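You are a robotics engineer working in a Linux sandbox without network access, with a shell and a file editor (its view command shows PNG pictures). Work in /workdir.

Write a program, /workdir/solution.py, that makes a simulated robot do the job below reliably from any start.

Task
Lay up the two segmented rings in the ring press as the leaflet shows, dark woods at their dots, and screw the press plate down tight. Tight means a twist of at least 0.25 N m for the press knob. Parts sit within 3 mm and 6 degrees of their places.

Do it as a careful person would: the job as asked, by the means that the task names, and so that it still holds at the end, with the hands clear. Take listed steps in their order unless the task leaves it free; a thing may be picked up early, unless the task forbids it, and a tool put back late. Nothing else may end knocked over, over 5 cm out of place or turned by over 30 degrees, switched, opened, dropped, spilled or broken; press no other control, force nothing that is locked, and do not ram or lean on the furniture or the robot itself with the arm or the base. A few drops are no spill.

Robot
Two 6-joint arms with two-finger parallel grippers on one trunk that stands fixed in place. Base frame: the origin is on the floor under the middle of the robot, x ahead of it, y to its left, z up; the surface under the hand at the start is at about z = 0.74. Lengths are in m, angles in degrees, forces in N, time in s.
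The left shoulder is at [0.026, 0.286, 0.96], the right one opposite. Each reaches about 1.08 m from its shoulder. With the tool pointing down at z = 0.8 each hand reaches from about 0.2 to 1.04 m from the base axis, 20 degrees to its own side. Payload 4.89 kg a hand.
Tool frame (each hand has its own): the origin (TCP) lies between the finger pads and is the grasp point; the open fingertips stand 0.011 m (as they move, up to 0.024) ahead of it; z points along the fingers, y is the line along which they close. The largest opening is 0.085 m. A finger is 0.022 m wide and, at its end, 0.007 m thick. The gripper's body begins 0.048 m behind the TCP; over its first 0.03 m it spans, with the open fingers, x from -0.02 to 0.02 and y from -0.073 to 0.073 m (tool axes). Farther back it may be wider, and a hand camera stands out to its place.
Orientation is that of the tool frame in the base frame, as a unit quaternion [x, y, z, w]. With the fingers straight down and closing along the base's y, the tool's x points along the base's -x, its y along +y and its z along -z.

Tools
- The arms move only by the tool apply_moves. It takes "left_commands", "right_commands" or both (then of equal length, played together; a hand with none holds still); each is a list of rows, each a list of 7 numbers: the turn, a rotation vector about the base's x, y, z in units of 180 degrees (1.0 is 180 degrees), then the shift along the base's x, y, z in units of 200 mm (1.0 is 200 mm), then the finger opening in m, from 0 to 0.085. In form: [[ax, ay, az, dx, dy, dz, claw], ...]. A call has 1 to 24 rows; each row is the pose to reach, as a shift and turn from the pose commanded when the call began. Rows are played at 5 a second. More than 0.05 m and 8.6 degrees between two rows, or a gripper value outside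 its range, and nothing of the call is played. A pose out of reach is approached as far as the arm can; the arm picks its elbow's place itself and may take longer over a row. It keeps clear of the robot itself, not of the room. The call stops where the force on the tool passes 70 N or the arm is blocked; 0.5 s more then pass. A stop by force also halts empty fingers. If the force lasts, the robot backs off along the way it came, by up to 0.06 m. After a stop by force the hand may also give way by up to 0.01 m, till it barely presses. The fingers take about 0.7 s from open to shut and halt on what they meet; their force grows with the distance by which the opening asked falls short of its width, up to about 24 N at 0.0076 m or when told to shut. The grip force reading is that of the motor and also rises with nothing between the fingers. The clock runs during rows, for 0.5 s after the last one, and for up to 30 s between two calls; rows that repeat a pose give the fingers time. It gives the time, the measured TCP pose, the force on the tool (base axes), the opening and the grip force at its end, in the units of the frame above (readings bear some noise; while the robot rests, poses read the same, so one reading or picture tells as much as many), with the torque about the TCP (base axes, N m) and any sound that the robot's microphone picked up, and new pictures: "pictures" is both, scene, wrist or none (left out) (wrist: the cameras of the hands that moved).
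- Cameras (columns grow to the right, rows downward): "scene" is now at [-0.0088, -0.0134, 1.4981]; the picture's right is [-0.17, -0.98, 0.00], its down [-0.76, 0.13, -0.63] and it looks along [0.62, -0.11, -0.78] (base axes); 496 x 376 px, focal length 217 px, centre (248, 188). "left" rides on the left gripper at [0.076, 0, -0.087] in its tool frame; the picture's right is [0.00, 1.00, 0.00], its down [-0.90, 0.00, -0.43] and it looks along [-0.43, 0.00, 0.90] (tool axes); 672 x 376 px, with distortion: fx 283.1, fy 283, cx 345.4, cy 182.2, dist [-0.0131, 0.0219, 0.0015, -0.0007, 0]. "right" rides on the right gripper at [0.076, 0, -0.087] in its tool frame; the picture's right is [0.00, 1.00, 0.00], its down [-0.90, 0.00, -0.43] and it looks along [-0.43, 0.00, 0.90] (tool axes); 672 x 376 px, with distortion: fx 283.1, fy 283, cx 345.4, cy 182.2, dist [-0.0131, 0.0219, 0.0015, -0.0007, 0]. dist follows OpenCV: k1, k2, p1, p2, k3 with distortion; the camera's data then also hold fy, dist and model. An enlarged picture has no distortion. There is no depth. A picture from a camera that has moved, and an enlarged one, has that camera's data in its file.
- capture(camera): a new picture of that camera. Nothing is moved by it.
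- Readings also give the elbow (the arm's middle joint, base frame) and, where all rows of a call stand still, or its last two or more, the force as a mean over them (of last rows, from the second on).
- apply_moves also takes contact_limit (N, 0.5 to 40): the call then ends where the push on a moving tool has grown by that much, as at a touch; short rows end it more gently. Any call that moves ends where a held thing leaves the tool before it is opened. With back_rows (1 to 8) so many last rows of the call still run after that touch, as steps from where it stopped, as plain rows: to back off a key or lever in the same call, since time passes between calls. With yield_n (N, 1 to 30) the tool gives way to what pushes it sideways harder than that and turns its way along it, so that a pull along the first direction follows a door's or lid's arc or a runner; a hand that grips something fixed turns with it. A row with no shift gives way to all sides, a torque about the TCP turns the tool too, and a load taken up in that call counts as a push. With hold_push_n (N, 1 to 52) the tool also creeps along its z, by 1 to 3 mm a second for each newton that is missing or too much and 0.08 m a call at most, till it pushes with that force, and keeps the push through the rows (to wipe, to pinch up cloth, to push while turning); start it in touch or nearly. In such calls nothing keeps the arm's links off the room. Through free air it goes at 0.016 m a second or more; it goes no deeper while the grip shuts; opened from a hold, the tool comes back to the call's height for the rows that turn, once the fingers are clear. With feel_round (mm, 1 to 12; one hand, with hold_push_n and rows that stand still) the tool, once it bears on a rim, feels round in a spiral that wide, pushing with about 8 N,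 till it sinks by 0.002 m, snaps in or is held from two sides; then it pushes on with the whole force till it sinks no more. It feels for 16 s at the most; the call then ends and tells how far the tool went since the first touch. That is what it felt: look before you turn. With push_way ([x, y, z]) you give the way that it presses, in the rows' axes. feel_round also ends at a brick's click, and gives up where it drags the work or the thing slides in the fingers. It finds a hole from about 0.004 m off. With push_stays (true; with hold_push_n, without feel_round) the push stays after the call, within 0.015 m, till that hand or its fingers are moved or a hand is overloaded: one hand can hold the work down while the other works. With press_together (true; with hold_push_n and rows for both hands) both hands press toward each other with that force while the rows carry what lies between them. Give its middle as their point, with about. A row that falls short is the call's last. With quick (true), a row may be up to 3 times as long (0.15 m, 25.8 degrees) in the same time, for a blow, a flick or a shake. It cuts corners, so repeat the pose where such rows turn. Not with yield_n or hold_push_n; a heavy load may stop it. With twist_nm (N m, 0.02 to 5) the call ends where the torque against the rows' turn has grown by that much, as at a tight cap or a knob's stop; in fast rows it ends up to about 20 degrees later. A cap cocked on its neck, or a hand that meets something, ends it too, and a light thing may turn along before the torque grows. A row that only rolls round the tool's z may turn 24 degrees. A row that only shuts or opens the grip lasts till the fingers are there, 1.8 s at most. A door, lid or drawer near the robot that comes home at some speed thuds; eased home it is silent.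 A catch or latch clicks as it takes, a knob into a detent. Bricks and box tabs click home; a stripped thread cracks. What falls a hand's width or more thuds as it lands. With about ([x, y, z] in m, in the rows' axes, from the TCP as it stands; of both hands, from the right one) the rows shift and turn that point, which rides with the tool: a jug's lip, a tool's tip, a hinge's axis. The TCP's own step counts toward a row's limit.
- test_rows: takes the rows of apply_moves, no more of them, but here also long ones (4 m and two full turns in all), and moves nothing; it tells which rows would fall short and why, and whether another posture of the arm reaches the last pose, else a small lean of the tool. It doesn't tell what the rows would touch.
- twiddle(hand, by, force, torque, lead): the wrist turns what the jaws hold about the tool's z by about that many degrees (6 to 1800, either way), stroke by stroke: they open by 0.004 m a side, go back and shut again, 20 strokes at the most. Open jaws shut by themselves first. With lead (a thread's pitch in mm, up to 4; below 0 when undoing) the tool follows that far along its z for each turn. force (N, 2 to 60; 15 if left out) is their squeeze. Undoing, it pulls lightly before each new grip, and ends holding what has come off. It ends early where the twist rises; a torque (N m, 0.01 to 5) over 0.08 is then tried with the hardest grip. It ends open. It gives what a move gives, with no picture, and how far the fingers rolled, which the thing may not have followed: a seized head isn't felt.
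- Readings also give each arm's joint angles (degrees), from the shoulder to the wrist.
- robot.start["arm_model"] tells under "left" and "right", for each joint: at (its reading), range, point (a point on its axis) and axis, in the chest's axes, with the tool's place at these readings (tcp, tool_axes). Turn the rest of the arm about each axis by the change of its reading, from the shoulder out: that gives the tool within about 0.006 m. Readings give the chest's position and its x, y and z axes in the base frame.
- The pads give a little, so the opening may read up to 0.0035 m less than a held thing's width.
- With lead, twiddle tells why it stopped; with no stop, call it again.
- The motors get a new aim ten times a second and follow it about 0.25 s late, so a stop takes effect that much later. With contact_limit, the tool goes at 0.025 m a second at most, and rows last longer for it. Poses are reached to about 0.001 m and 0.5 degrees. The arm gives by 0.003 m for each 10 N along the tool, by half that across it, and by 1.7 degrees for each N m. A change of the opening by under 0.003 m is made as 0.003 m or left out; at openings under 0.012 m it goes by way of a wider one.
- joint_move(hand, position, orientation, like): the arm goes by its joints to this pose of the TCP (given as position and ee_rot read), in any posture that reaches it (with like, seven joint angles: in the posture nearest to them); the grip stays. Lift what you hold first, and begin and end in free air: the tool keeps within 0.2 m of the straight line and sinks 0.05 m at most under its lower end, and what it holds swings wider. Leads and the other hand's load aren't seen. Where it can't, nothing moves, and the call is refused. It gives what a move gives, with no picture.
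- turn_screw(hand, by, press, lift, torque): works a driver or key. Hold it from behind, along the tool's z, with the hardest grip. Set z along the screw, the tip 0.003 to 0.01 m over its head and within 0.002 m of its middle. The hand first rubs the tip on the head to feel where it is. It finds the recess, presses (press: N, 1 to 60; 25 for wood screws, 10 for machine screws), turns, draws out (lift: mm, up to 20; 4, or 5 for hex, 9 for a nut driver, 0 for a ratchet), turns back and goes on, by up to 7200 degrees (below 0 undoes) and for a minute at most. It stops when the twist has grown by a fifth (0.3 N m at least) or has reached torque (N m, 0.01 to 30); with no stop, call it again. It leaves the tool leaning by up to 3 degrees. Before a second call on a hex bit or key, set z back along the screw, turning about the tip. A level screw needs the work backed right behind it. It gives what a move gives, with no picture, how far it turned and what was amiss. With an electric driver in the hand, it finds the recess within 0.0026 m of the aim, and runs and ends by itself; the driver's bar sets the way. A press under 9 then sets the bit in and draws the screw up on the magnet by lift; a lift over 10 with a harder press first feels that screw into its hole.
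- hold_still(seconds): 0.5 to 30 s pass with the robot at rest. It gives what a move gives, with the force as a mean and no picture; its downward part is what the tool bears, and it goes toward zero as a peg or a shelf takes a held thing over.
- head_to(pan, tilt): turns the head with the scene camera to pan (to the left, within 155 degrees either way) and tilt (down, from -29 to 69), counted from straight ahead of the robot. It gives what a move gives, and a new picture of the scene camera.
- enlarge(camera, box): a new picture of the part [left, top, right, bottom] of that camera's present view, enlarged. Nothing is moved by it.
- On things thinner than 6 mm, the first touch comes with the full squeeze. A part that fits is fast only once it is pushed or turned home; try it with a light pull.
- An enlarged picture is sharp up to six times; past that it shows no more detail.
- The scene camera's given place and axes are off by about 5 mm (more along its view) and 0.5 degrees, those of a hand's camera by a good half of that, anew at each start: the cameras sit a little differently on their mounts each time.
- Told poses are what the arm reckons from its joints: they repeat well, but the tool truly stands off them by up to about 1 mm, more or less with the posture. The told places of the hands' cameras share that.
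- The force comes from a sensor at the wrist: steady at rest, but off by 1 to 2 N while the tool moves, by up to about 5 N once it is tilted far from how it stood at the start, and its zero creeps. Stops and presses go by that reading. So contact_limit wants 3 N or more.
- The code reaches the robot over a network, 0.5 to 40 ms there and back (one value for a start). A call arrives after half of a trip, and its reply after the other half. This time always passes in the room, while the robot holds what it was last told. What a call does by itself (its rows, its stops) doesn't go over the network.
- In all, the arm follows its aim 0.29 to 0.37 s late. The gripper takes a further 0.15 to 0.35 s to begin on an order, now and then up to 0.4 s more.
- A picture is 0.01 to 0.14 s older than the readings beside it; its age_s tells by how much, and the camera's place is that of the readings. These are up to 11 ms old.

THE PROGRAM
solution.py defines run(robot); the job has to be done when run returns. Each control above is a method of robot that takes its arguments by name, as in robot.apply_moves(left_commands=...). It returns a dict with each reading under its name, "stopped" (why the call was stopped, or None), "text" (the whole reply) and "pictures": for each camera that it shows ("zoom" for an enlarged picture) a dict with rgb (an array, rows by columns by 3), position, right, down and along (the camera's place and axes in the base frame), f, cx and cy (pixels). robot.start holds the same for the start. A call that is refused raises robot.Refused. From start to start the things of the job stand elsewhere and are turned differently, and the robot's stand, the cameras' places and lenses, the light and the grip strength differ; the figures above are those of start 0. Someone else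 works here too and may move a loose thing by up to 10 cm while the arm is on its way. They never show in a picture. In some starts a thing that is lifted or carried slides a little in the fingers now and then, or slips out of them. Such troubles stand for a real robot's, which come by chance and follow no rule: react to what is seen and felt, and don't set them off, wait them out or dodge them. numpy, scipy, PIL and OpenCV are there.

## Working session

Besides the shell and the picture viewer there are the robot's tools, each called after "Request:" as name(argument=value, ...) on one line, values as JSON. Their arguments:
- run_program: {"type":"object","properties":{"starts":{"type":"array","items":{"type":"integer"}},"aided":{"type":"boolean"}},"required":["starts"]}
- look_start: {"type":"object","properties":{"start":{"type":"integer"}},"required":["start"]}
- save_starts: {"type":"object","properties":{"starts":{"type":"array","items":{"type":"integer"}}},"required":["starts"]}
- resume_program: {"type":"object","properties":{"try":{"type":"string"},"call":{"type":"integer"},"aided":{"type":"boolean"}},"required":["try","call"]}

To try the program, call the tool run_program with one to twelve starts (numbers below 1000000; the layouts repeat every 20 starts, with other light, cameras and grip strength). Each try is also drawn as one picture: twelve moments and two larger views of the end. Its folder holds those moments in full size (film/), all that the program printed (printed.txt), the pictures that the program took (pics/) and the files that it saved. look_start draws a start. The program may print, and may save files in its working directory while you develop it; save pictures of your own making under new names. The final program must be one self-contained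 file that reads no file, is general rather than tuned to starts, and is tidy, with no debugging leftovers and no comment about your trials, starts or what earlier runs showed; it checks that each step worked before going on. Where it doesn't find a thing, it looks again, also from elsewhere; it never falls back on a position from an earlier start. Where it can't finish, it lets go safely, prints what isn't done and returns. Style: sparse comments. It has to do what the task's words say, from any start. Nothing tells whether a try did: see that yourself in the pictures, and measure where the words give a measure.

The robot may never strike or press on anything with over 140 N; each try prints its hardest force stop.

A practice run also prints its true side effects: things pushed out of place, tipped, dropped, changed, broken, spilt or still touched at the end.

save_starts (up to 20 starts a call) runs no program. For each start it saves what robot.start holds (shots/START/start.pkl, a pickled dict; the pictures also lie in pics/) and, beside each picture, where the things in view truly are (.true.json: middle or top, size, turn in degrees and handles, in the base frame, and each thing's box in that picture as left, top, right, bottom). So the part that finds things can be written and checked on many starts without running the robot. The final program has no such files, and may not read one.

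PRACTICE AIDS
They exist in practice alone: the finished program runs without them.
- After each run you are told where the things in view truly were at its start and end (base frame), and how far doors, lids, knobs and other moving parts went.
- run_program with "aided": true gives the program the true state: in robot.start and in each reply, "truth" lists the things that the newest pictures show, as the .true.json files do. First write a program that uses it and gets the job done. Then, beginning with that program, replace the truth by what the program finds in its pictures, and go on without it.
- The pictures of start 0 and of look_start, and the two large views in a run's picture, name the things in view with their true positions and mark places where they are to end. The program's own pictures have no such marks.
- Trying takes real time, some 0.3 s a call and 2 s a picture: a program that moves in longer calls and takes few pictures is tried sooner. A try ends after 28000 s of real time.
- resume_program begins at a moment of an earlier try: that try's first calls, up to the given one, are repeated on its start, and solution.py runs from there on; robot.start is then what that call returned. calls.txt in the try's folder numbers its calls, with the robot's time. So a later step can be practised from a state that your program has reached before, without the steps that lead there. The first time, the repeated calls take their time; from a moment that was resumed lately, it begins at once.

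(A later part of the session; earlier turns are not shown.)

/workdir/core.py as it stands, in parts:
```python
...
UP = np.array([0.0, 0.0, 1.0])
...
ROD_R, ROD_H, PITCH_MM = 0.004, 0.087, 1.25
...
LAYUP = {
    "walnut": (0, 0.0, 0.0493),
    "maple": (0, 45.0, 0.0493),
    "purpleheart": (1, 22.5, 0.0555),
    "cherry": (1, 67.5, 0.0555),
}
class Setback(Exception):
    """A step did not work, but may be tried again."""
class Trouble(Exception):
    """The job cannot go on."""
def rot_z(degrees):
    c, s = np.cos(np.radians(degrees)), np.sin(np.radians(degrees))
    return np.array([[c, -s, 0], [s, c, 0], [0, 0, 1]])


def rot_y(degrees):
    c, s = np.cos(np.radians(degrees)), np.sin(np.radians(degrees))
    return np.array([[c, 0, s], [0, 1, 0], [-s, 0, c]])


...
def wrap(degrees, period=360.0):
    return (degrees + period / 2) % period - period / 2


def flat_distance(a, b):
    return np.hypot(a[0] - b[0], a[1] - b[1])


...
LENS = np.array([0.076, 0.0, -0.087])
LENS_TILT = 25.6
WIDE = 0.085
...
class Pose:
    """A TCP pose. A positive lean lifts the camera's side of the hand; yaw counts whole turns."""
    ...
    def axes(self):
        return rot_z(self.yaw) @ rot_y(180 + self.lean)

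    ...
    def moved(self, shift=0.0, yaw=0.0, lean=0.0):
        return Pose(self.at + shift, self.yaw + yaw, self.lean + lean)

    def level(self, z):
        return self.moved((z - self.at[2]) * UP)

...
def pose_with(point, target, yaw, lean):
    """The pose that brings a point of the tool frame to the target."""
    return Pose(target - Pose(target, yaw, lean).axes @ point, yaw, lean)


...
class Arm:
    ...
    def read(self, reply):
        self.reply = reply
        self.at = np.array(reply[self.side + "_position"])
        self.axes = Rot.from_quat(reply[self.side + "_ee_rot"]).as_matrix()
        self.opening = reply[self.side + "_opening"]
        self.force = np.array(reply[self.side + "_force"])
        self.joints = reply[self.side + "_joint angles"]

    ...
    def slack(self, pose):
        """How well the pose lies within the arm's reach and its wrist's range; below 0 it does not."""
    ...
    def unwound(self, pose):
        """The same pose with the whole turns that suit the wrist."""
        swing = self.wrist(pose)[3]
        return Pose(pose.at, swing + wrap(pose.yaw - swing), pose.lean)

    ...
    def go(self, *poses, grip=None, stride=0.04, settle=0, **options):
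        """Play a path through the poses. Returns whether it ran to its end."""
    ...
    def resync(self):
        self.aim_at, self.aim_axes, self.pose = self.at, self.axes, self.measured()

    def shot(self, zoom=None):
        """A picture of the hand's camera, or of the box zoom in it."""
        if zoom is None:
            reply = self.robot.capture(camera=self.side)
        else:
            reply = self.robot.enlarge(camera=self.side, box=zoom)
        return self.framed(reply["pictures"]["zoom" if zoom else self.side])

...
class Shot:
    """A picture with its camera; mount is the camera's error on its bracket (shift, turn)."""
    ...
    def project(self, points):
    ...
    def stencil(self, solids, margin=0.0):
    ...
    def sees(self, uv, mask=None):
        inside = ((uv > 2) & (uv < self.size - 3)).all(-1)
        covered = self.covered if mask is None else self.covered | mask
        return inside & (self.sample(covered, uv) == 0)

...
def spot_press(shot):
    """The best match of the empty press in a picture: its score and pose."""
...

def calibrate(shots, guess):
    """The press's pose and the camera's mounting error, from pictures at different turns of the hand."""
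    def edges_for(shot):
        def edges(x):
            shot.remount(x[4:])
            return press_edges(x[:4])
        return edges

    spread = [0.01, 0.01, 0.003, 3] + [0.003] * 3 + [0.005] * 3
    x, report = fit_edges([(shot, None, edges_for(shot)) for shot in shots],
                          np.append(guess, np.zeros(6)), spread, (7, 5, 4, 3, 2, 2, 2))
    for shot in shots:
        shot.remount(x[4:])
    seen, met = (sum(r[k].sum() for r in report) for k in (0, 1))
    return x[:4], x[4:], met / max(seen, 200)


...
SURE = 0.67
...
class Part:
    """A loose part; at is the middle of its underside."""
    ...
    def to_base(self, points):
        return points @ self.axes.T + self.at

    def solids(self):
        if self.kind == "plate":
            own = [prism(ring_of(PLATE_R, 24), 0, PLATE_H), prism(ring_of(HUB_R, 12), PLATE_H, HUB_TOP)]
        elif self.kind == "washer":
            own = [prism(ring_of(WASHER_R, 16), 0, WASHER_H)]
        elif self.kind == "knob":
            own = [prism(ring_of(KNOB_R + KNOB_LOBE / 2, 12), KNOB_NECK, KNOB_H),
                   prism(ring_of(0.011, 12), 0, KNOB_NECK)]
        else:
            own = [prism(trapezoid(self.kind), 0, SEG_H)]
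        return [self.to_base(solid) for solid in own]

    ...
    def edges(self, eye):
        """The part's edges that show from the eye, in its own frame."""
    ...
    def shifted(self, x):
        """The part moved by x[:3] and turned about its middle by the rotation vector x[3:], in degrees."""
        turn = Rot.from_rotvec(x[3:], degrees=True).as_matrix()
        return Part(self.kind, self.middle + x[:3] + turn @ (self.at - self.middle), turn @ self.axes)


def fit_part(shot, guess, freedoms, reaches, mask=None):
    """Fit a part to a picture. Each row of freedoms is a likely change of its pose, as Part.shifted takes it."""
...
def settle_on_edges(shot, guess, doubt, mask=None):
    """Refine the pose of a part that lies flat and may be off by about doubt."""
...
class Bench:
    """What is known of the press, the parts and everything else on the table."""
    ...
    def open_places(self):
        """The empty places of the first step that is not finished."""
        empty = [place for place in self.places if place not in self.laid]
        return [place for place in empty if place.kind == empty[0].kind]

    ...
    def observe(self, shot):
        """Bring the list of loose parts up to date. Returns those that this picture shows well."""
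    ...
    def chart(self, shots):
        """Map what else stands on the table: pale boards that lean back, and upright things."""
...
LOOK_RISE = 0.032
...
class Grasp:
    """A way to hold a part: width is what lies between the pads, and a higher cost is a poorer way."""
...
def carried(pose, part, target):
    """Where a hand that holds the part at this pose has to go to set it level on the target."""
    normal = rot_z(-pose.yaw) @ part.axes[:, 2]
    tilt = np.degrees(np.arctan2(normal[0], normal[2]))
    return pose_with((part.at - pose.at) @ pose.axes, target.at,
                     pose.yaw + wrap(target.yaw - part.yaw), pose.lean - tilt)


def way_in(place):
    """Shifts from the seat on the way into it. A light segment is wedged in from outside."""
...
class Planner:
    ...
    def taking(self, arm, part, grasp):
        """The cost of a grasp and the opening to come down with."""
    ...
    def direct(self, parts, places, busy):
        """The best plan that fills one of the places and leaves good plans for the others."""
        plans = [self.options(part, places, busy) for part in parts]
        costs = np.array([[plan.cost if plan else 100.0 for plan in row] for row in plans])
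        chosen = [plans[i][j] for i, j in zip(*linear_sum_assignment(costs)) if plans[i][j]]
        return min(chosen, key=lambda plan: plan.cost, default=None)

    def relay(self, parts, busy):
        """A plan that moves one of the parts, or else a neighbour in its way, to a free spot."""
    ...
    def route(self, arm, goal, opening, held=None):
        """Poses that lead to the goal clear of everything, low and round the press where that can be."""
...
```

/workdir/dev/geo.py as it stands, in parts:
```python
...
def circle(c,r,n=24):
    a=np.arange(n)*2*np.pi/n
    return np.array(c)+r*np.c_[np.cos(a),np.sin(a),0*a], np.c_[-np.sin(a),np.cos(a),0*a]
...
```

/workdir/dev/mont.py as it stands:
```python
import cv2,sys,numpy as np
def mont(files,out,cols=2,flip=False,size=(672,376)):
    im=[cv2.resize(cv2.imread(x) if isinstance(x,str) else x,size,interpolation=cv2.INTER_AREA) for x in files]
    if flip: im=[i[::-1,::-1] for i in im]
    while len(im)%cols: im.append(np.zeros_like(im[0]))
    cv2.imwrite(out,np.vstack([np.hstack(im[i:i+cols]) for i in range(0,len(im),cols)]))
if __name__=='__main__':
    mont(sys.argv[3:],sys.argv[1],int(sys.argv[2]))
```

```bash
cd /workdir; cat > src/70_job.py <<'EOF'


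# ---------------------------------------------------------------- the job

TOUCH = 4.0
TIGHT_NM = 0.45
SETBACKS_ALLOWED = 30


class Job:
    def __init__(self, robot):
        self.robot = robot
        self.arms = [Arm(robot, side) for side in ("left", "right")]
        self.bench = self.planner = self.busy = None
        self.held = None

    def do(self):
        self.get_bearings()
        setbacks = 0
        while self.bench.open_places():
            try:
                self.fill_one(self.bench.open_places())
            except Setback as setback:
                setbacks += 1
                print("Trying again:", setback)
                if setbacks > SETBACKS_ALLOWED:
                    raise Trouble(setback)

    # Getting about

    def travel(self, arm, goal, opening):
        if self.busy not in (None, arm):
            self.park()
        self.busy = arm
        for _ in range(3):
            ways = self.planner.route(arm, goal, arm.opening if self.held else max(opening, arm.opening), self.held)
            if arm.go(*ways, grip=0.0 if self.held else opening, settle=1):
                return
            self.check_grip(arm)
        raise Setback("the arm did not get through")

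    def park(self):
        self.travel(self.busy, self.busy.home, self.busy.opening)
        self.busy = None

    # Looking

    def get_bearings(self):
        self.chart_from(self.find_press())
        for arm in self.arms:
            arm.go(arm.home)
        shots, presses = [], []
        for arm in self.arms:
            overview = self.overview(arm)
            presses.append(self.calibrate(arm, overview))
            shots += overview
        self.chart_from(np.mean(presses, 0))
        self.take_in(shots)

    def chart_from(self, press):
        self.bench = Bench(press)
        self.planner = Planner(self.bench, self.arms)

    def take_in(self, shots):
        for shot in shots:
            self.bench.observe(shot)
        self.bench.chart(shots)

    def find_press(self):
        picture = self.robot.start["pictures"]["scene"]
        for pan, tilt in ((0, 45), (20, 40), (-20, 40), (0, 55), (0, 30)):
            score, press = spot_press(Shot(picture))
            if score > 0.55:
                return press
            picture = self.robot.head_to(pan=pan, tilt=tilt)["pictures"]["scene"]
        raise Trouble("the ring press was not found")

    def overview(self, arm, aside=0.17, ahead=0.0):
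        shots = []
        for x, lean in ((-0.21, 22), (-0.12, 12), (-0.02, 3), (0.06, -12)):
            eye = self.bench.centre + [x + ahead, arm.sign * aside, 0.29]
            self.travel(arm, pose_with(LENS, eye, 0, lean), 0.0)
            shots.append(arm.shot())
        return shots

    def calibrate(self, arm, overview):
        """Find how the hand's camera sits, from pictures of the press. Returns the press's pose."""
        centre = self.bench.centre
        for extra in (0, 25, -25):
            shots = []
            for yaw, lean in ((-20, -20), (60, 15), (-110, 15), (-20, 10)):
                poses = [Pose(centre, arm.sign * (yaw + extra), share * lean) for share in (1, 0.5, 0)]
                poses = [pose_with(LENS, centre - 0.25 * pose.axes @ rot_y(8 - LENS_TILT)[:, 2], *pose.angles)
                         for pose in poses]
                self.travel(arm, max(poses, key=lambda pose: min(arm.slack(pose), 0.02)), WIDE)
                shots.append(arm.shot())
            spotted = [(*spot_press(shot), shot) for shot in shots]
            _, guess, shot = max(spotted, key=lambda entry: entry[0])
            guess, _ = fit_press(shot, guess, [0.01, 0.01, 0.002, 3], (10, 7, 5, 3, 2))
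            press, mount, score = calibrate(shots, guess, arm.mount)
            if score > 0.7:
                press, arm.mount, score = calibrate(shots + overview, press, mount)
                return press
        raise Trouble(f"the {arm.side} camera did not show the press clearly")

    def press_in(self, shot, hidden):
        """How far the press seems to stand from its charted place in this picture."""
        bench = self.bench
        mask = shot.stencil([bench.rod.corners] + [solid for part in hidden for solid in part.solids()], 0.002)
        press, score = fit_press(shot, bench.press, [0.002, 0.002, 0.0007, 0.3], (5, 4, 3, 2, 2), mask)
        return (press - bench.press)[:3] * (score > 0.5)

    def search(self, kind):
        """Look over the whole table again, from other places each time."""
        for aside, ahead in ((0.17, 0.0), (0.27, -0.05), (0.05, 0.04)):
            for arm in sorted(self.arms, key=lambda arm: arm is not self.busy):
                self.take_in(self.overview(arm, aside, ahead))
                if any(part.kind == kind for part in self.bench.loose):
                    return
        raise Trouble(f"no loose {kind} was found")

    # Handling

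    def fill_one(self, places):
        kind = places[0].kind
        parts = [part for part in self.bench.loose if part.kind == kind]
        if not parts:
            return self.search(kind)
        parts.sort(key=lambda part: (part.score < SURE, flat_distance(part.at, self.bench.centre)))
        parts = parts[:len(places)]
        plan = self.planner.direct(parts, places, self.busy)
        if plan:
            place = min(places, key=lambda place: flat_distance(place.at, plan.target.at))
            self.take(plan)
            self.put(plan, place)
            return
        plan = self.planner.relay(parts, self.busy)
        if plan is None:
            raise Trouble(f"there is no room to take a {kind}")
        self.take(plan)
        self.set_aside(plan)

    def take(self, plan):
        arm, bench = plan.arm, self.bench
        self.travel(arm, plan.grasp.pose.moved(LOOK_RISE * UP), plan.opening)
        found = [part for part in bench.observe(arm.shot())
                 if part.kind == plan.part.kind and flat_distance(part.at, plan.part.at) < 0.012]
        if not found:
            bench.loose = [part for part in bench.loose if part is not plan.part]
            raise Setback(f"a {plan.part.kind} is not where it was")
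        part = found[0]
        turn = wrap(part.yaw - plan.part.yaw, 60 if part.kind == "knob" else 360) * (part.kind not in ("plate", "washer"))
        part.axes = rot_z(plan.part.yaw + turn)
        grasp = Grasp(carried(plan.grasp.pose, plan.part, part), plan.grasp.width, 0)
        cost, opening = self.planner.taking(arm, part, grasp)
        if abs(turn) > 10 and part.kind != "knob" or cost == np.inf:
            raise Setback(f"a {part.kind} lies otherwise than it seemed")
        above = grasp.pose.moved(LOOK_RISE * UP)
        arm.go(above, grip=opening)
        if not arm.go(grasp.pose, contact_limit=TOUCH + 1):
            arm.go(arm.pose.level(above.at[2]))
            raise Setback("the fingers met something")
        arm.go(grip=0.0)
        if not -0.004 < arm.opening - grasp.width < 0.003:
            arm.go(grip=opening)
            arm.go(above)
            raise Setback(f"the grip on a {part.kind} failed")
        bench.loose.remove(part)
        self.held = Part(part.kind, (part.at - arm.at) @ arm.axes, arm.axes.T @ part.axes)
        self.width = arm.opening

    def check_grip(self, arm):
        if self.held and arm.opening < self.width - 0.008:
            self.held = None
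            raise Setback("a part slipped out")

    def seat_pose(self, arm, target):
        return arm.unwound(carried(arm.pose, self.held.seen_from(arm.pose.at, arm.pose.axes), target))

    def look_at_held(self, arm, shot):
        guess = self.held.seen_from(arm.at, arm.axes)
        x, y, z = arm.axes.T
        freedoms = [[*0.003 * x, 0, 0, 0], [*0.0005 * y, 0, 0, 0], [*0.002 * z, 0, 0, 0], [0, 0, 0, *3 * y]]
        if guess.kind in LAYUP:
            freedoms += [[0, 0, 0, *0.7 * UP]]
        elif guess.kind == "knob":
            freedoms += [[0, 0, 0, *3 * UP]]
        part = fit_part(shot, guess, freedoms, (7, 5, 3, 2, 2))
        if part.score > 0.5:
            self.held = Part(part.kind, (part.at - arm.at) @ arm.axes, arm.axes.T @ part.axes)
        return part

    def put(self, plan, place):
        arm, bench = plan.arm, self.bench
        shifts = way_in(place)
        hover = self.seat_pose(arm, plan.target).moved(shifts[0])
        arm.go(arm.pose.moved(LOOK_RISE * UP))
        arm.go(arm.pose.level(max(arm.pose.at[2], min(hover.at[2], arm.pose.at[2] + 0.02))))
        self.check_grip(arm)
        self.travel(arm, hover, 0.0)
        shot = arm.shot()
        seen = self.look_at_held(arm, shot)
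        offset = self.press_in(shot, [seen] + list(bench.laid.values()))
        seat = self.seat_pose(arm, plan.target).moved(offset)
        arm.go(seat.moved(shifts[0]))
        arm.go(*[seat.moved(shift) for shift in shifts[1:]], seat.moved(-0.002 * UP), contact_limit=TOUCH)
        self.check_grip(arm)
        print("seat", place.kind, (arm.at - seat.at) * 1000)
        if place.kind == "knob":
            for _ in range(5):
                arm.read(self.robot.twiddle(hand=arm.side, by=1080, lead=PITCH_MM, torque=TIGHT_NM))
                arm.resync()
                arm.shot()
        arm.go(grip=plan.grasp.width + 0.007)
        self.held = None
        arm.go(arm.pose.moved(0.04 * UP))
        shot = arm.shot()
        offset = self.press_in(shot, [place] + list(bench.laid.values()))
        part = settle_on_edges(shot, place.shifted(np.append(offset, [0, 0, 0])), 0.002)
        bench.laid[place] = part.shifted(np.append(-offset, [0, 0, 0]))

    def set_aside(self, plan):
        arm = plan.arm
        arm.go(arm.pose.moved(0.04 * UP))
        self.check_grip(arm)
        seat = self.seat_pose(arm, plan.target)
        self.travel(arm, seat.moved(0.04 * UP), 0.0)
        arm.go(seat.moved(-0.002 * UP), contact_limit=TOUCH)
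        arm.go(grip=plan.grasp.width + 0.012)
        self.held = None
        arm.go(arm.pose.moved(0.06 * UP))
        self.bench.observe(arm.shot())


def run(robot):
    job = Job(robot)
    try:
        job.do()
        job.park()
    except (Trouble, Setback, robot.Refused) as trouble:
        print("Not finished:", trouble)
EOF
python - <<'EOF'
p='/workdir/src/40_parts.py'; s=open(p).read()
s=s.replace('''    def solids(self):
        if self.kind == "plate"''','''    def seen_from(self, at, axes):
        """The part in the base frame, if its pose is counted in a frame with this origin and these axes."""
        return Part(self.kind, at + axes @ self.at, axes @ self.axes)

    def solids(self):
        if self.kind == "plate"''')
open(p,'w').write(s)
p='/workdir/src/30_shot.py'; s=open(p).read()
s=s.replace("def calibrate(shots, guess):","def calibrate(shots, guess, mount):").replace("np.append(guess, np.zeros(6)), spread","np.append(guess, mount), spread")
open(p,'w').write(s)
EOF
cat > dev/wrap.py <<'EOF'


# ======== development wrapper ========
import builtins, traceback, pickle, os, time as _time
np.set_printoptions(precision=4, suppress=True, linewidth=200)
_LOG = open('log.txt', 'w'); _N = [0]; _T = [0.0]; _TRUTH = [None]; _PIC = [0]; _JOB = [None]
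def _log(*a):
    builtins.print(f'[{_N[0]} {_T[0]:.0f}s]', *a, file=_LOG, flush=True)
def print(*a):
    _log('PRINT', *a)
    if str(a[0]).startswith(('Not', 'Done')): builtins.print(*a)
class _Proxy:
    def __init__(self, r): self._r = r
    def __getattr__(self, name):
        f = getattr(self._r, name)
        if name in ('start', 'Refused'): return f
        def call(**k):
            r = f(**k); _N[0] += 1; _T[0] = r.get('t', _T[0])
            if r.get('truth'): _TRUTH[0] = r['truth']
            if name not in ('capture', 'enlarge'):
                side = k.get('hand') or ('left' if 'left_commands' in k else 'right')
                opts = {a: (len(b) if a.endswith('commands') else b) for a, b in k.items()}
                extra = [l for l in r['text'].splitlines() if not l.startswith(('t:', 'left_', 'right_', 'chest', 'head pan', 'left joints', 'right joints'))]
                _log('  .', name, opts, np.array(r[side + '_position']), 'F', np.round(r[side + '_force'], 1), 'o', r[side + '_opening'], '|', r['stopped'], '|', ' / '.join(extra)[:600])
            return r
        return call
def _overlay(shot, pts, tag, mask=None):
    im = np.clip(shot.rgb[:, :, ::-1], 0, 255).astype(np.uint8); im = cv2.resize(im, None, fx=2, fy=2)
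    uv = shot.project(pts); ok = shot.sees(uv, mask)
    for u, o in zip(uv, ok): cv2.circle(im, tuple(((u + 0.5) * 2 - 0.5).round().astype(int).tolist()), 1, (0, 255, 0) if o else (0, 0, 255), -1)
    cv2.imwrite(f'ov_{_N[0]:04d}_{tag}.jpg', im)
def _mm(v): return np.round(np.asarray(v) * 1000, 1)
def _desc(p): return f'{p.kind} {_mm(p.at)} yaw {p.yaw:.1f} tilt {p.tilt:.1f} s {p.score:.2f}'
def _after(cls, name):
    def deco(hook):
        orig = getattr(cls, name)
        def f(*a, **k):
            r = orig(*a, **k)
            try: hook(r, *a, **k)
            except Exception: _log(traceback.format_exc())
            return r
        setattr(cls, name, f)
    return deco
def _before(cls, name):
    def deco(hook):
        orig = getattr(cls, name)
        def f(*a, **k):
            try: hook(*a, **k)
            except Exception: _log(traceback.format_exc())
            return orig(*a, **k)
        setattr(cls, name, f)
    return deco
def _true_near(p):
    T = _TRUTH[0]
    if not T: return ''
    T = T['things'] if isinstance(T, dict) else T
    t = min(T, key=lambda t: np.linalg.norm(np.array(t['centre']) - p.middle))
    return f" true-est {_mm(np.array(t['centre']) - p.middle)} {wrap(t['yaw'] - p.yaw):.1f}"
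EOF
cat > dev/hooks.py <<'EOF'
@_after(Job, 'calibrate')
def _(r, job, arm, ov): _log('calibrated', arm.side, r, arm.mount)
@_after(Job, 'take_in')
def _(r, job, shots): _log('loose', ' '.join(f'{p.kind[:3]}{p.score:.2f}' for p in sorted(job.bench.loose, key=lambda p: p.kind)))
@_before(Job, 'take')
def _(job, plan):
    _log('TAKE', plan.arm.side, _desc(plan.part), f'cost {plan.cost:.1f} lean {plan.grasp.pose.lean} yaw {plan.grasp.pose.yaw:.0f} open {plan.opening:.3f} ->', _desc(plan.target))
    pickle.dump(dict(press=job.bench.press, mounts=[a.mount for a in job.arms], loose=[(p.kind, p.at, p.axes, p.score) for p in job.bench.loose],
         laid=[(job.bench.places.index(k), p.kind, p.at, p.axes, p.score) for k, p in job.bench.laid.items()], clutter=job.bench.clutter.astype(np.float16), on_table=job.bench.on_table, bare=job.bench.bare,
         busy=job.busy and job.busy.side), open(f'state_{_N[0]:04d}.pkl', 'wb'))
@_after(Job, 'look_at_held')
def _(r, job, arm, shot, *a):
    _log('held', _desc(r), 'tool', _mm(job.held.at), _true_near(r) if r.kind in LAYUP else ''); _overlay(shot, r.to_base(r.edges(shot.at)[:, 0]), 'held')
@_before(Job, 'look_at_held')
def _(job, arm, shot, *a): _log('held before', _mm(job.held.at))
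_fp = fit_press
def fit_press(shot, guess, spread, reaches, mask=None):
    r = _fp(shot, guess, spread, reaches, mask); _log('press', _mm((r[0] - guess)[:3]), round(r[0][3] - guess[3], 2), 'score', round(r[1], 2)); return r
@_after(Job, 'put')
def _(r, job, plan, place):
    p = job.bench.laid.get(place)
    if p: _log('LAID', p.kind, 'err', _mm((p.at - place.at) @ place.axes), f'{wrap(p.yaw - place.yaw):.1f} s {p.score:.2f}')
_init = Job.__init__
def _job_init(self, robot): _init(self, robot); _JOB[0] = self
Job.__init__ = _job_init
_run = run
def run(robot):
    t0 = _time.process_time()
    try: _run(_Proxy(robot))
    except Exception: _log(traceback.format_exc()); builtins.print(traceback.format_exc()[-700:])
    _log('END cpu', _time.process_time() - t0)
    b = _JOB[0].bench
    if b: pickle.dump(dict(press=b.press), open('end.pkl', 'wb'))
EOF
cat > mk.sh <<'EOF'
#!/bin/bash
cd /workdir; cat src/*.py > core.py; cat core.py dev/wrap.py dev/hooks.py "$@" > solution.py; python -c "import ast;ast.parse(open('solution.py').read())"
EOF
chmod +x mk.sh; ./mk.sh
```

```text
(no output)
```

Request:
run_program(starts=[0], aided=true)

```text
start 0: the program ran to its end; ended at 495 s after 329 calls; force stops 0; side effects: none; picture: runs/010_start0/film.png
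truly, at the start (base frame, m): walnut segment middle [0.517, -0.292, 0.75], turned 1.0 degrees; walnut segment middle [0.732, -0.389, 0.75], turned 177.0 degrees; walnut segment middle [0.601, 0.159, 0.75], turned 179.0 degrees; walnut segment middle [0.602, -0.342, 0.75], turned 169.0 degrees; maple segment middle [0.484, 0.013, 0.75], turned -23.0 degrees; maple segment middle [0.672, 0.165, 0.75], turned -159.0 degrees; maple segment middle [0.431, -0.251, 0.75], turned 115.0 degrees; maple segment middle [0.424, 0.07, 0.75], turned -8.0 degrees; purpleheart segment middle [0.661, 0.073, 0.75], turned 173.0 degrees; purpleheart segment middle [0.678, -0.276, 0.75], turned -1.0 degrees; purpleheart segment middle [0.614, -0.272, 0.75], turned -129.0 degrees; purpleheart segment middle [0.781, -0.395, 0.75], turned 179.0 degrees; cherry segment middle [0.584, 0.074, 0.75], turned -173.0 degrees; cherry segment middle [0.819, -0.149, 0.75], turned -15.0 degrees; cherry segment middle [0.73, 0.069, 0.75], turned 103.0 degrees; cherry segment middle [0.738, 0.175, 0.75], turned -10.0 degrees
truly, at the end (base frame, m): walnut segment middle [0.67, -0.155, 0.768], turned -90.0 degrees; walnut segment middle [0.62, -0.105, 0.768], turned 180.0 degrees; maple segment middle [0.635, -0.14, 0.768], turned -135.0 degrees; purpleheart segment middle [0.62, -0.126, 0.788], turned -158.0 degrees; purpleheart segment middle [0.649, -0.054, 0.788], turned 112.0 degrees; purpleheart segment middle [0.691, -0.156, 0.788], turned -67.0 degrees; cherry segment middle [0.649, -0.156, 0.788], turned -112.0 degrees; cherry segment middle [0.619, -0.083, 0.788], turned 157.0 degrees; press plate middle [0.67, -0.105, 0.813], turned -119.0 degrees; nylon washer middle [0.669, -0.105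, 0.832], turned 2.0 degrees; press knob middle [0.702, -0.095, 0.828], turned -94.0 degrees; walnut spacer middle [0.585, 0.425, 0.786], turned -90.0 degrees; walnut spacer middle [0.585, 0.375, 0.786], turned -90.0 degrees; walnut spacer middle [0.585, 0.325, 0.786], turned -90.0 degrees; balance weight middle [0.55, 0.5, 0.75], turned 180.0 degrees; walnut spacer middle [0.585, 0.275, 0.786], turned -90.0 degrees
```

```bash
cd /workdir/runs/010_start0; grep -v '  \. ' log.txt | cut -c1-190 | grep -v 'held before' | sed -n '1,38p'; echo ...; grep -v '  \. ' log.txt | grep -E 'LAID|seat|Trying' | cut -c1-150 | tail -32
```

```text
[19 26s] press [ 0.8 -0.6 -5.5] -0.16 score 0.9
[19 26s] calibrated left [ 0.6705 -0.105   0.7573 -0.0645] [-0.0018  0.0007 -0.0048  0.0012  0.0044 -0.0009]
[37 54s] press [-1.1 -0.1 -2.6] -0.01 score 0.91
[37 54s] calibrated right [ 0.6712 -0.105   0.7586 -0.044 ] [ 0.0002  0.0038 -0.0024  0.004  -0.003  -0.    ]
[37 54s] loose che0.84 che0.84 che0.86 che0.84 kno0.89 map0.85 map0.76 map0.90 map0.82 pla0.78 pur0.95 pur0.95 pur0.87 pur0.92 wal0.87 wal0.87 wal0.90 wal0.91 was0.74
[37 54s] TAKE right walnut [ 517.6 -292.1  740. ] yaw 1.3 tilt 0.0 s 0.90 cost 2.3 lean 30 yaw 91 open 0.040 -> walnut [ 670.8 -154.3  758. ] yaw -90.1 tilt 0.0 s 0.00
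[46 72s] held walnut [ 671.3 -153.7  790.7] yaw -90.2 tilt 0.4 s 0.96 tool [-3.3  0.7 37.3]  true-est [-1.2 -0.3 -0.7] 0.2
[46 72s] press [0.5 0.4 0.2] 0.07 score 1.0
[48 76s] PRINT seat walnut [ 0.2532 -0.1964  0.3111]
[51 78s] press [0.3 0.5 1. ] 0.06 score 0.99
[51 78s] LAID walnut err [0.2 0.1 0. ] 0.9 s 0.00
[51 78s] TAKE right walnut [ 604.3 -342.1  740. ] yaw 169.3 tilt 0.0 s 0.97 cost 2.5 lean 30 yaw -101 open 0.040 -> walnut [ 720.2 -105.   758. ] yaw -0.1 tilt 0.0 s 0.00
[61 96s] held walnut [ 719.7 -105.   790.6] yaw 0.1 tilt 0.7 s 1.00 tool [-3.3  0.1 37.9]  true-est [-0.7 -0.9 -0.6] -0.1
[61 96s] press [-0.6  0.2  0.2] -0.01 score 0.97
[63 99s] PRINT seat walnut [ 0.509  -0.5397  5.3425]
[66 101s] press [-0.4  0.   0.2] -0.03 score 0.97
[66 101s] LAID walnut err [-0.2 -0.9  0. ] -0.7 s 0.00
[66 101s] TAKE left walnut [601.8 159.6 740. ] yaw 177.8 tilt 0.0 s 0.87 cost 3.4 lean 30 yaw -92 open 0.040 -> walnut [670.9 -55.7 758. ] yaw 89.9 tilt 0.0 s 0.00
[76 118s] held walnut [670.8 -54.6 788.2] yaw 90.2 tilt 0.3 s 0.96 tool [-4.8 -1.1 40. ]  true-est [ 0.3 -0.4  1.8] -0.2
[76 118s] press [-0.9  0.1 -0.3] -0.05 score 0.99
[78 121s] PRINT seat walnut [ 0.327  -0.0081 -1.226 ]
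[81 124s] press [-1.   0.1 -0.1] -0.04 score 1.0
[81 124s] LAID walnut err [-0.2  0.2  0. ] -0.8 s 0.00
[81 124s] TAKE right walnut [ 734.  -390.1  740. ] yaw 177.2 tilt 0.0 s 0.92 cost 4.2 lean 30 yaw -93 open 0.036 -> walnut [ 621.6 -104.9  758. ] yaw 179.9 tilt 0.0 s 0.00
[92 143s] held walnut [ 623.  -104.5  790.6] yaw 179.2 tilt 0.3 s 0.96 tool [-3.1  1.1 37.8]  true-est [-2.   0.5 -0.6] 0.8
[92 143s] press [ 1.  -0.4  0.5] 0.03 score 1.0
[94 146s] PRINT seat walnut [-0.3439  0.3316  0.366 ]
[97 148s] press [0.7 0.  0.9] 0.04 score 1.0
[97 148s] LAID walnut err [ 0.5 -0.6  0. ] 1.5 s 0.00
[97 148s] TAKE right maple [485.3  14.7 740. ] yaw -22.5 tilt 0.0 s 0.90 cost 2.9 lean 38 yaw 68 open 0.040 -> maple [ 636.  -139.8  758. ] yaw -135.1 tilt 0.0 s 0.00
[107 165s] held maple [ 634.2 -142.1  791.8] yaw -134.9 tilt 0.2 s 1.00 tool [-10.2   1.3  33.4]  true-est [-2.2  0.2 -1.8] -0.1
[107 165s] press [ 1.  -0.1  0.4] 0.11 score 0.99
[109 168s] PRINT seat maple [0.1904 0.7956 1.4457]
[112 170s] press [0.4 0.2 0.7] 0.1 score 1.0
[112 170s] LAID maple err [-0.4 -0.2  0. ] -0.1 s 0.00
[112 170s] TAKE right maple [ 432.  -249.8  740. ] yaw 116.0 tilt 0.0 s 0.82 cost 3.3 lean 38 yaw 26 open 0.040 -> maple [ 705.7 -139.9  758. ] yaw -45.1 tilt 0.0 s 0.00
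[122 185s] held maple [ 709.3 -142.2  792.6] yaw -44.9 tilt 1.2 s 0.91 tool [-9.2  0.6 33.4]  true-est [-1.1  0.4 -2.6] -0.1
[122 185s] press [ 0.4 -0.8  0.9] 0.13 score 1.0
...
[94 146s] PRINT seat walnut [-0.3439  0.3316  0.366 ]
[97 148s] LAID walnut err [ 0.5 -0.6  0. ] 1.5 s 0.00
[109 168s] PRINT seat maple [0.1904 0.7956 1.4457]
[112 170s] LAID maple err [-0.4 -0.2  0. ] -0.1 s 0.00
[124 188s] PRINT seat maple [0.0307 0.555  1.966 ]
[127 190s] LAID maple err [0.2 0.5 0. ] 0.6 s 0.00
[139 210s] PRINT seat maple [ 0.355  -0.0161  0.5062]
[142 213s] LAID maple err [-0.3 -0.4  0. ] -0.5 s 0.00
[154 234s] PRINT seat maple [-0.4514 -0.4116  2.4773]
[157 236s] LAID maple err [ 0.4 -0.   0. ] 0.1 s 0.00
[168 253s] PRINT seat purpleheart [-0.0132  0.2206 -0.8204]
[171 255s] LAID purpleheart err [ 0.8 -0.4  0. ] 0.1 s 0.00
[182 273s] PRINT seat purpleheart [-0.2274 -0.0556  0.7752]
[185 276s] LAID purpleheart err [-0.5 -0.4  0. ] 0.1 s 0.00
[197 297s] PRINT seat purpleheart [ 0.6223  0.0938 -0.2158]
[200 300s] LAID purpleheart err [ 1.2 -0.1  0. ] 0.6 s 0.00
[211 313s] PRINT seat purpleheart [0.333  0.3812 2.1416]
[214 316s] LAID purpleheart err [-1.5  0.1  0. ] -0.0 s 0.00
[225 330s] PRINT seat cherry [ 0.2125  0.3339 -0.293 ]
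[228 332s] LAID cherry err [ 0.8 -0.1  0. ] 0.4 s 0.00
[239 350s] PRINT seat cherry [-0.3553 -0.3362  2.161 ]
[242 352s] LAID cherry err [-0.5  0.1  0. ] 0.7 s 0.00
[255 374s] PRINT seat cherry [0.1723 0.5572 0.5116]
[258 377s] LAID cherry err [ 0.1 -0.5  0. ] -0.6 s 0.00
[272 404s] PRINT seat cherry [-0.12    0.084  -1.3942]
[275 407s] LAID cherry err [0.3 0.2 0. ] 0.4 s 0.00
[286 421s] PRINT seat plate [ 0.1474 -0.5911 45.8279]
[289 423s] LAID plate err [-0.3  0.1  0. ] 1.4 s 0.00
[301 442s] PRINT seat washer [ 0.0331 -0.3409  0.7708]
[304 444s] LAID washer err [ 0.2 -0.2  0. ] 2.0 s 0.00
[315 459s] PRINT seat knob [0.0611 0.4791 5.9264]
[328 492s] LAID knob err [-0.3 -0.7  0. ] 45.0 s 0.00
```

View /workdir/runs/010_start0/film.png

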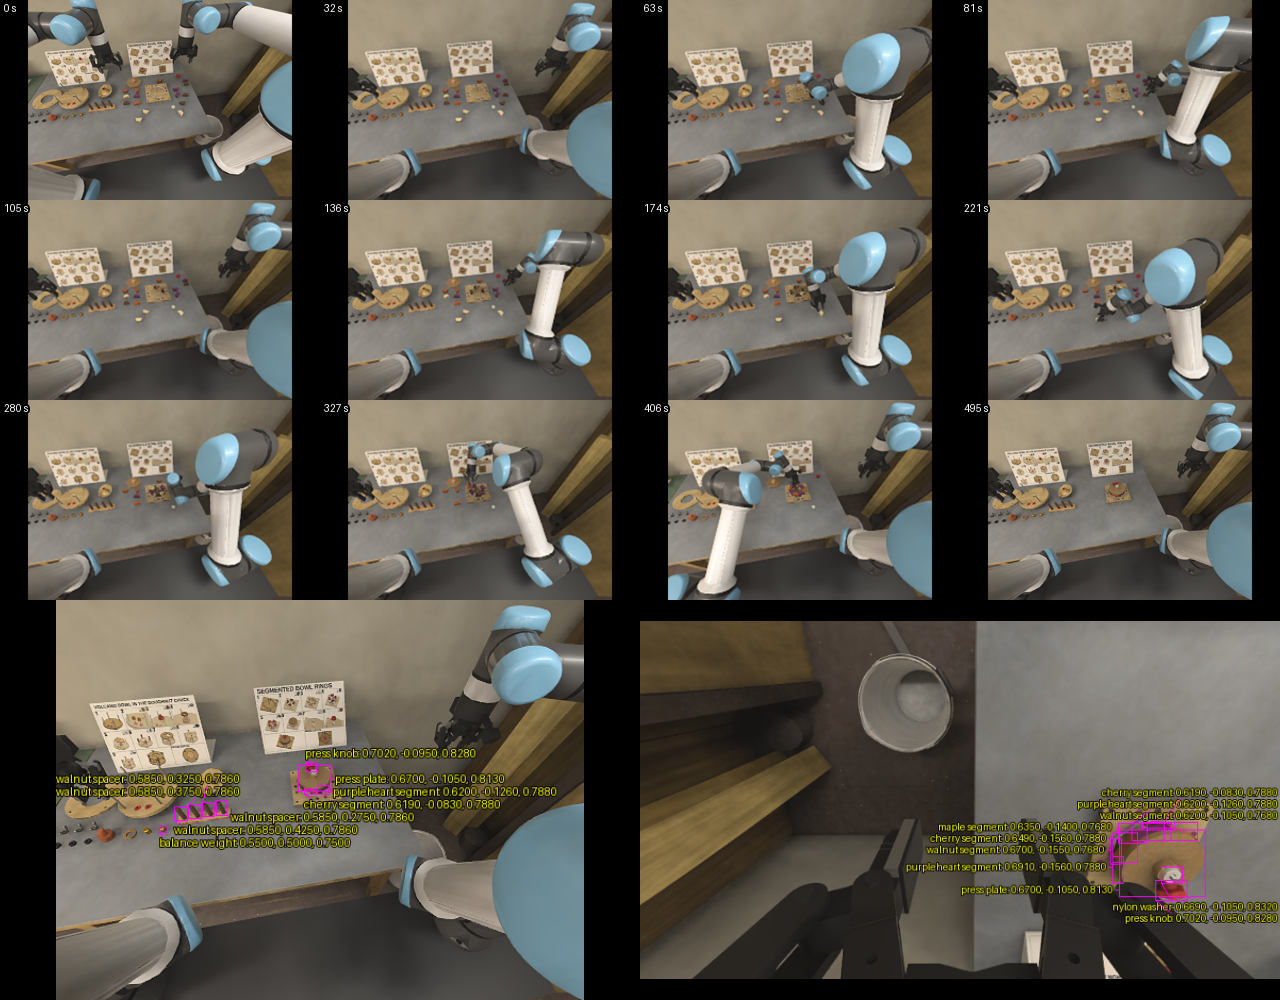

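```bash
cd /workdir/runs/010_start0; awk -F'[[ ]' '$2>=279' log.txt | cut -c1-520 | grep -v 'held before'; ls ov_* | tail -3; ls pics | tail -24 | grep png; cat printed.txt
```

```text
[279 413s]   . apply_moves {'left_commands': 1, 'contact_limit': 5.0} [0.8445 0.0939 0.7779] F [-0.4 -0.6  0.3] o 0.05 | None | 
[280 414s]   . apply_moves {'left_commands': 1} [0.8449 0.0938 0.7784] F [-0.6 -0.1  1. ] o 0.0359 | None | 
[281 415s]   . apply_moves {'left_commands': 1} [0.8447 0.094  0.8099] F [-0.6 -0.3 -1.5] o 0.0359 | None | 
[282 416s]   . apply_moves {'left_commands': 1} [0.845  0.0941 0.831 ] F [-0.8 -0.5 -1.6] o 0.0359 | None | 
[283 419s]   . apply_moves {'left_commands': 10} [ 0.6705 -0.1053  0.8912] F [-0.6  0.3 -0.9] o 0.0359 | None | 
[284 419s] held plate [ 670.2 -105.4  852.4] yaw -31.5 tilt 0.5 s 0.90 tool [ 0.5 -0.1 38.8] 
[284 419s] press [-0.5 -0.  -0.3] -0.03 score 1.0
[285 420s]   . apply_moves {'left_commands': 1} [ 0.6703 -0.1054  0.8918] F [-0.4  0.3 -1. ] o 0.0359 | None | 
[286 421s]   . apply_moves {'left_commands': 2, 'contact_limit': 4.0} [ 0.671  -0.1058  0.8823] F [-0.6 -0.3 -1.5] o 0.0359 | stopped in row 1 (left hand): the force on the tool changed by as much as was asked; the commanded pose now lies on the row's line, as far along as the tool got | stopped in row 1 (left hand): the force on the tool changed by as much as was asked; the commanded pose now lies on the row's line, as far along as the tool got
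[286 421s] PRINT seat plate [ 0.1474 -0.5911 45.8279]
[287 422s]   . apply_moves {'left_commands': 1} [ 0.671  -0.1052  0.882 ] F [-0.8 -0.3 -0.5] o 0.0432 | None | 
[288 423s]   . apply_moves {'left_commands': 1} [ 0.6712 -0.105   0.922 ] F [-1.2 -0.6 -0.1] o 0.0432 | None | 
[289 423s] press [-0.6 -0.2 -0.1] -0.04 score 1.0
[289 423s] LAID plate err [-0.3  0.1  0. ] 1.4 s 0.00
[289 423s] TAKE right washer [ 498.5 -208.8  740. ] yaw 1.1 tilt 0.0 s 0.73 cost 2.1 lean 0 yaw 1 open 0.042 -> washer [ 670.9 -105.   828. ] yaw 16.6 tilt 0.0 s 0.00
[290 427s]   . apply_moves {'left_commands': 17} [0.4193 0.4496 1.0994] F [-0.6 -0.5 -0.4] o 0.0432 | None | 
[291 430s]   . apply_moves {'right_commands': 11} [ 0.4979 -0.2082  0.7978] F [-0.5 -0.7  0. ] o 0.0421 | None | 
[293 431s]   . apply_moves {'right_commands': 1} [ 0.5014 -0.2077  0.7978] F [-0.8 -0.3 -0.8] o 0.0421 | None | 
[294 433s]   . apply_moves {'right_commands': 1, 'contact_limit': 5.0} [ 0.5014 -0.2078  0.7659] F [-0.6 -0.3 -1.4] o 0.0421 | None | 
[295 435s]   . apply_moves {'right_commands': 1} [ 0.5014 -0.2078  0.7659] F [-1.  -0.6 -1.4] o 0.0275 | None | 
[296 436s]   . apply_moves {'right_commands': 1} [ 0.5011 -0.2078  0.7978] F [-0.3  0.1 -1.2] o 0.0275 | None | 
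[297 437s]   . apply_moves {'right_commands': 1} [ 0.5015 -0.2083  0.8186] F [-0.4 -0.7 -1.7] o 0.0275 | None | 
[298 439s]   . apply_moves {'right_commands': 9} [ 0.6711 -0.1046  0.8789] F [-0.2 -0.7 -0.8] o 0.0275 | None | 
[299 439s] held washer [ 670.6 -104.2  854.3] yaw 16.7 tilt 1.5 s 0.98 tool [ 0.4  0.4 24.6] 
[299 439s] press [ 0.2 -0.   0.5] -0.03 score 1.0
[300 440s]   . apply_moves {'right_commands': 1} [ 0.6724 -0.1049  0.8779] F [-0.4 -0.4 -0.6] o 0.0275 | None | 
[301 442s]   . apply_moves {'right_commands': 1, 'contact_limit': 4.0} [ 0.6722 -0.1055  0.8538] F [ 0.2 -0.2  0.3] o 0.0275 | stopped in row 1 (right hand): the force on the tool changed by as much as was asked; the commanded pose now lies on the row's line, as far along as the tool got | stopped in row 1 (right hand): the force on the tool changed by as much as was asked; the commanded pose now lies on the row's line, as far along as the tool got
[301 442s] PRINT seat washer [ 0.0331 -0.3409  0.7708]
[302 443s]   . apply_moves {'right_commands': 1} [ 0.6723 -0.1056  0.8538] F [-0.5 -0.1  0.2] o 0.0348 | None | 
[303 444s]   . apply_moves {'right_commands': 1} [ 0.6722 -0.1056  0.894 ] F [ 0.2 -0.7 -0.9] o 0.0348 | None | 
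[304 444s] press [ 0.5 -0.1  0.7] -0.02 score 1.0
[304 444s] LAID washer err [ 0.2 -0.2  0. ] 2.0 s 0.00
[304 444s] TAKE right knob [ 850.  -345.9  740. ] yaw 4.3 tilt 0.0 s 0.90 cost 0.0 lean 0 yaw 4 open 0.055 -> knob [ 670.9 -105.   836. ] yaw 16.6 tilt 0.0 s 0.00
[305 447s]   . apply_moves {'right_commands': 9} [ 0.85   -0.3462  0.8012] F [-0.7 -0.6 -0.7] o 0.0556 | None | 
[307 448s]   . apply_moves {'right_commands': 1} [ 0.8501 -0.3447  0.8015] F [-0.6  0.1 -1. ] o 0.0556 | None | 
[308 450s]   . apply_moves {'right_commands': 1, 'contact_limit': 5.0} [ 0.8496 -0.3445  0.7692] F [-0.9 -0.5 -0.9] o 0.0556 | None | 
[309 452s]   . apply_moves {'right_commands': 1} [ 0.8499 -0.3447  0.7703] F [-1.3 -0.1 -0.5] o 0.0416 | None | 
[310 453s]   . apply_moves {'right_commands': 1} [ 0.8496 -0.3447  0.8018] F [-0.6 -1.1 -2. ] o 0.0416 | None | 
[311 453s]   . apply_moves {'right_commands': 1} [ 0.8494 -0.3446  0.822 ] F [-0.6 -1.1 -1.7] o 0.0416 | None | 
[312 457s]   . apply_moves {'right_commands': 12} [ 0.6706 -0.1044  0.884 ] F [-0.1  0.4 -0.9] o 0.0416 | None | 
[313 457s] held knob [ 670.9 -103.7  852.9] yaw 16.8 tilt 0.3 s 1.00 tool [-0.6  0.5 31.1] 
[313 457s] press [0.4 0.  0.5] -0.05 score 1.0
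[314 458s]   . apply_moves {'right_commands': 1} [ 0.6705 -0.1058  0.8847] F [ 0.1 -0.7 -0.7] o 0.0416 | None | 
[315 459s]   . apply_moves {'right_commands': 1, 'contact_limit': 4.0} [ 0.6711 -0.1051  0.8735] F [-1.  -0.2 -4.1] o 0.0416 | stopped in row 1 (right hand): the force on the tool changed by as much as was asked; the commanded pose now lies on the row's line, as far along as the tool got | stopped in row 1 (right hand): the force on the tool changed by as much as was asked; the commanded pose now lies on the row's line, as far along as the tool got
[315 459s] PRINT seat knob [0.0611 0.4791 5.9264]
[316 481s]   . twiddle {'hand': 'right', 'by': 1080, 'lead': 1.25, 'torque': 0.45} [ 0.6721 -0.1062  0.8748] F [-0.7 -0.6 -0.6] o 0.0 | the grip shut on nothing | fingers rolled: 150.0 / strokes: 2 / stopped: the grip shut on nothing
[318 483s]   . twiddle {'hand': 'right', 'by': 1080, 'lead': 1.25, 'torque': 0.45} [ 0.6721 -0.1062  0.8748] F [-0.8 -0.5 -0.2] o 0.0 | the jaws are shut, and hold nothing | fingers rolled: 0.0 / strokes: 0 / stopped: the jaws are shut, and hold nothing
[320 485s]   . twiddle {'hand': 'right', 'by': 1080, 'lead': 1.25, 'torque': 0.45} [ 0.6721 -0.1062  0.8748] F [-0.9 -0.7 -0.4] o 0.0 | the jaws are shut, and hold nothing | fingers rolled: 0.0 / strokes: 0 / stopped: the jaws are shut, and hold nothing
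[322 487s]   . twiddle {'hand': 'right', 'by': 1080, 'lead': 1.25, 'torque': 0.45} [ 0.6721 -0.1062  0.8748] F [-0.9 -0.8 -0.3] o 0.0 | the jaws are shut, and hold nothing | fingers rolled: 0.0 / strokes: 0 / stopped: the jaws are shut, and hold nothing
[324 489s]   . twiddle {'hand': 'right', 'by': 1080, 'lead': 1.25, 'torque': 0.45} [ 0.6721 -0.1062  0.8748] F [-0.6 -0.4 -0.4] o 0.0 | the jaws are shut, and hold nothing | fingers rolled: 0.0 / strokes: 0 / stopped: the jaws are shut, and hold nothing
[326 491s]   . apply_moves {'right_commands': 1} [ 0.6721 -0.1062  0.8748] F [-0.7 -0.7 -0.3] o 0.0475 | None | 
[327 492s]   . apply_moves {'right_commands': 1} [ 0.6726 -0.1063  0.9149] F [-0.6 -0.4 -0.1] o 0.0475 | None | 
[328 492s] press [-0.1 -0.2  0.7] -0.0 score 1.0
[328 492s] LAID knob err [-0.3 -0.7  0. ] 45.0 s 0.00
[329 495s]   . apply_moves {'right_commands': 13} [ 0.4198 -0.4497  1.0999] F [-0.5 -0.1 -1.2] o 0.0475 | None | 
[329 495s] END cpu 20.212033886999997
ov_0284_held.jpg
ov_0299_held.jpg
ov_0313_held.jpg
327_left.png
331_right.png
338_right.png
343_right.png
345_right.png
353_right.png
358_right.png
360_right.png
362_right.png
364_right.png
366_right.png
369_right.png
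```

```bash
cd /workdir/runs/010_start0; tail -24 calls.txt | cut -c1-200; cd /workdir; python dev/mont.py pics/m.png 2 runs/010_start0/ov_0284_held.jpg runs/010_start0/ov_0299_held.jpg runs/010_start0/ov_0313_held.jpg runs/010_start0/pics/358_right.png runs/010_start0/ov_0122_held.jpg runs/010_start0/ov_0270_held.jpg
```

```text
306 446.7 s capture
307 447.7 s apply_moves
308 449.6 s apply_moves
309 451.7 s apply_moves
310 452.6 s apply_moves
311 453.4 s apply_moves
312 456.6 s apply_moves
313 456.6 s capture
314 457.5 s apply_moves
315 458.8 s apply_moves
316 480.7 s twiddle
317 480.7 s capture
318 482.8 s twiddle
319 482.8 s capture
320 485.0 s twiddle
321 485.0 s capture
322 487.1 s twiddle
323 487.1 s capture
324 489.3 s twiddle
325 489.3 s capture
326 490.7 s apply_moves
327 491.5 s apply_moves
328 491.5 s capture
329 494.8 s apply_moves
```

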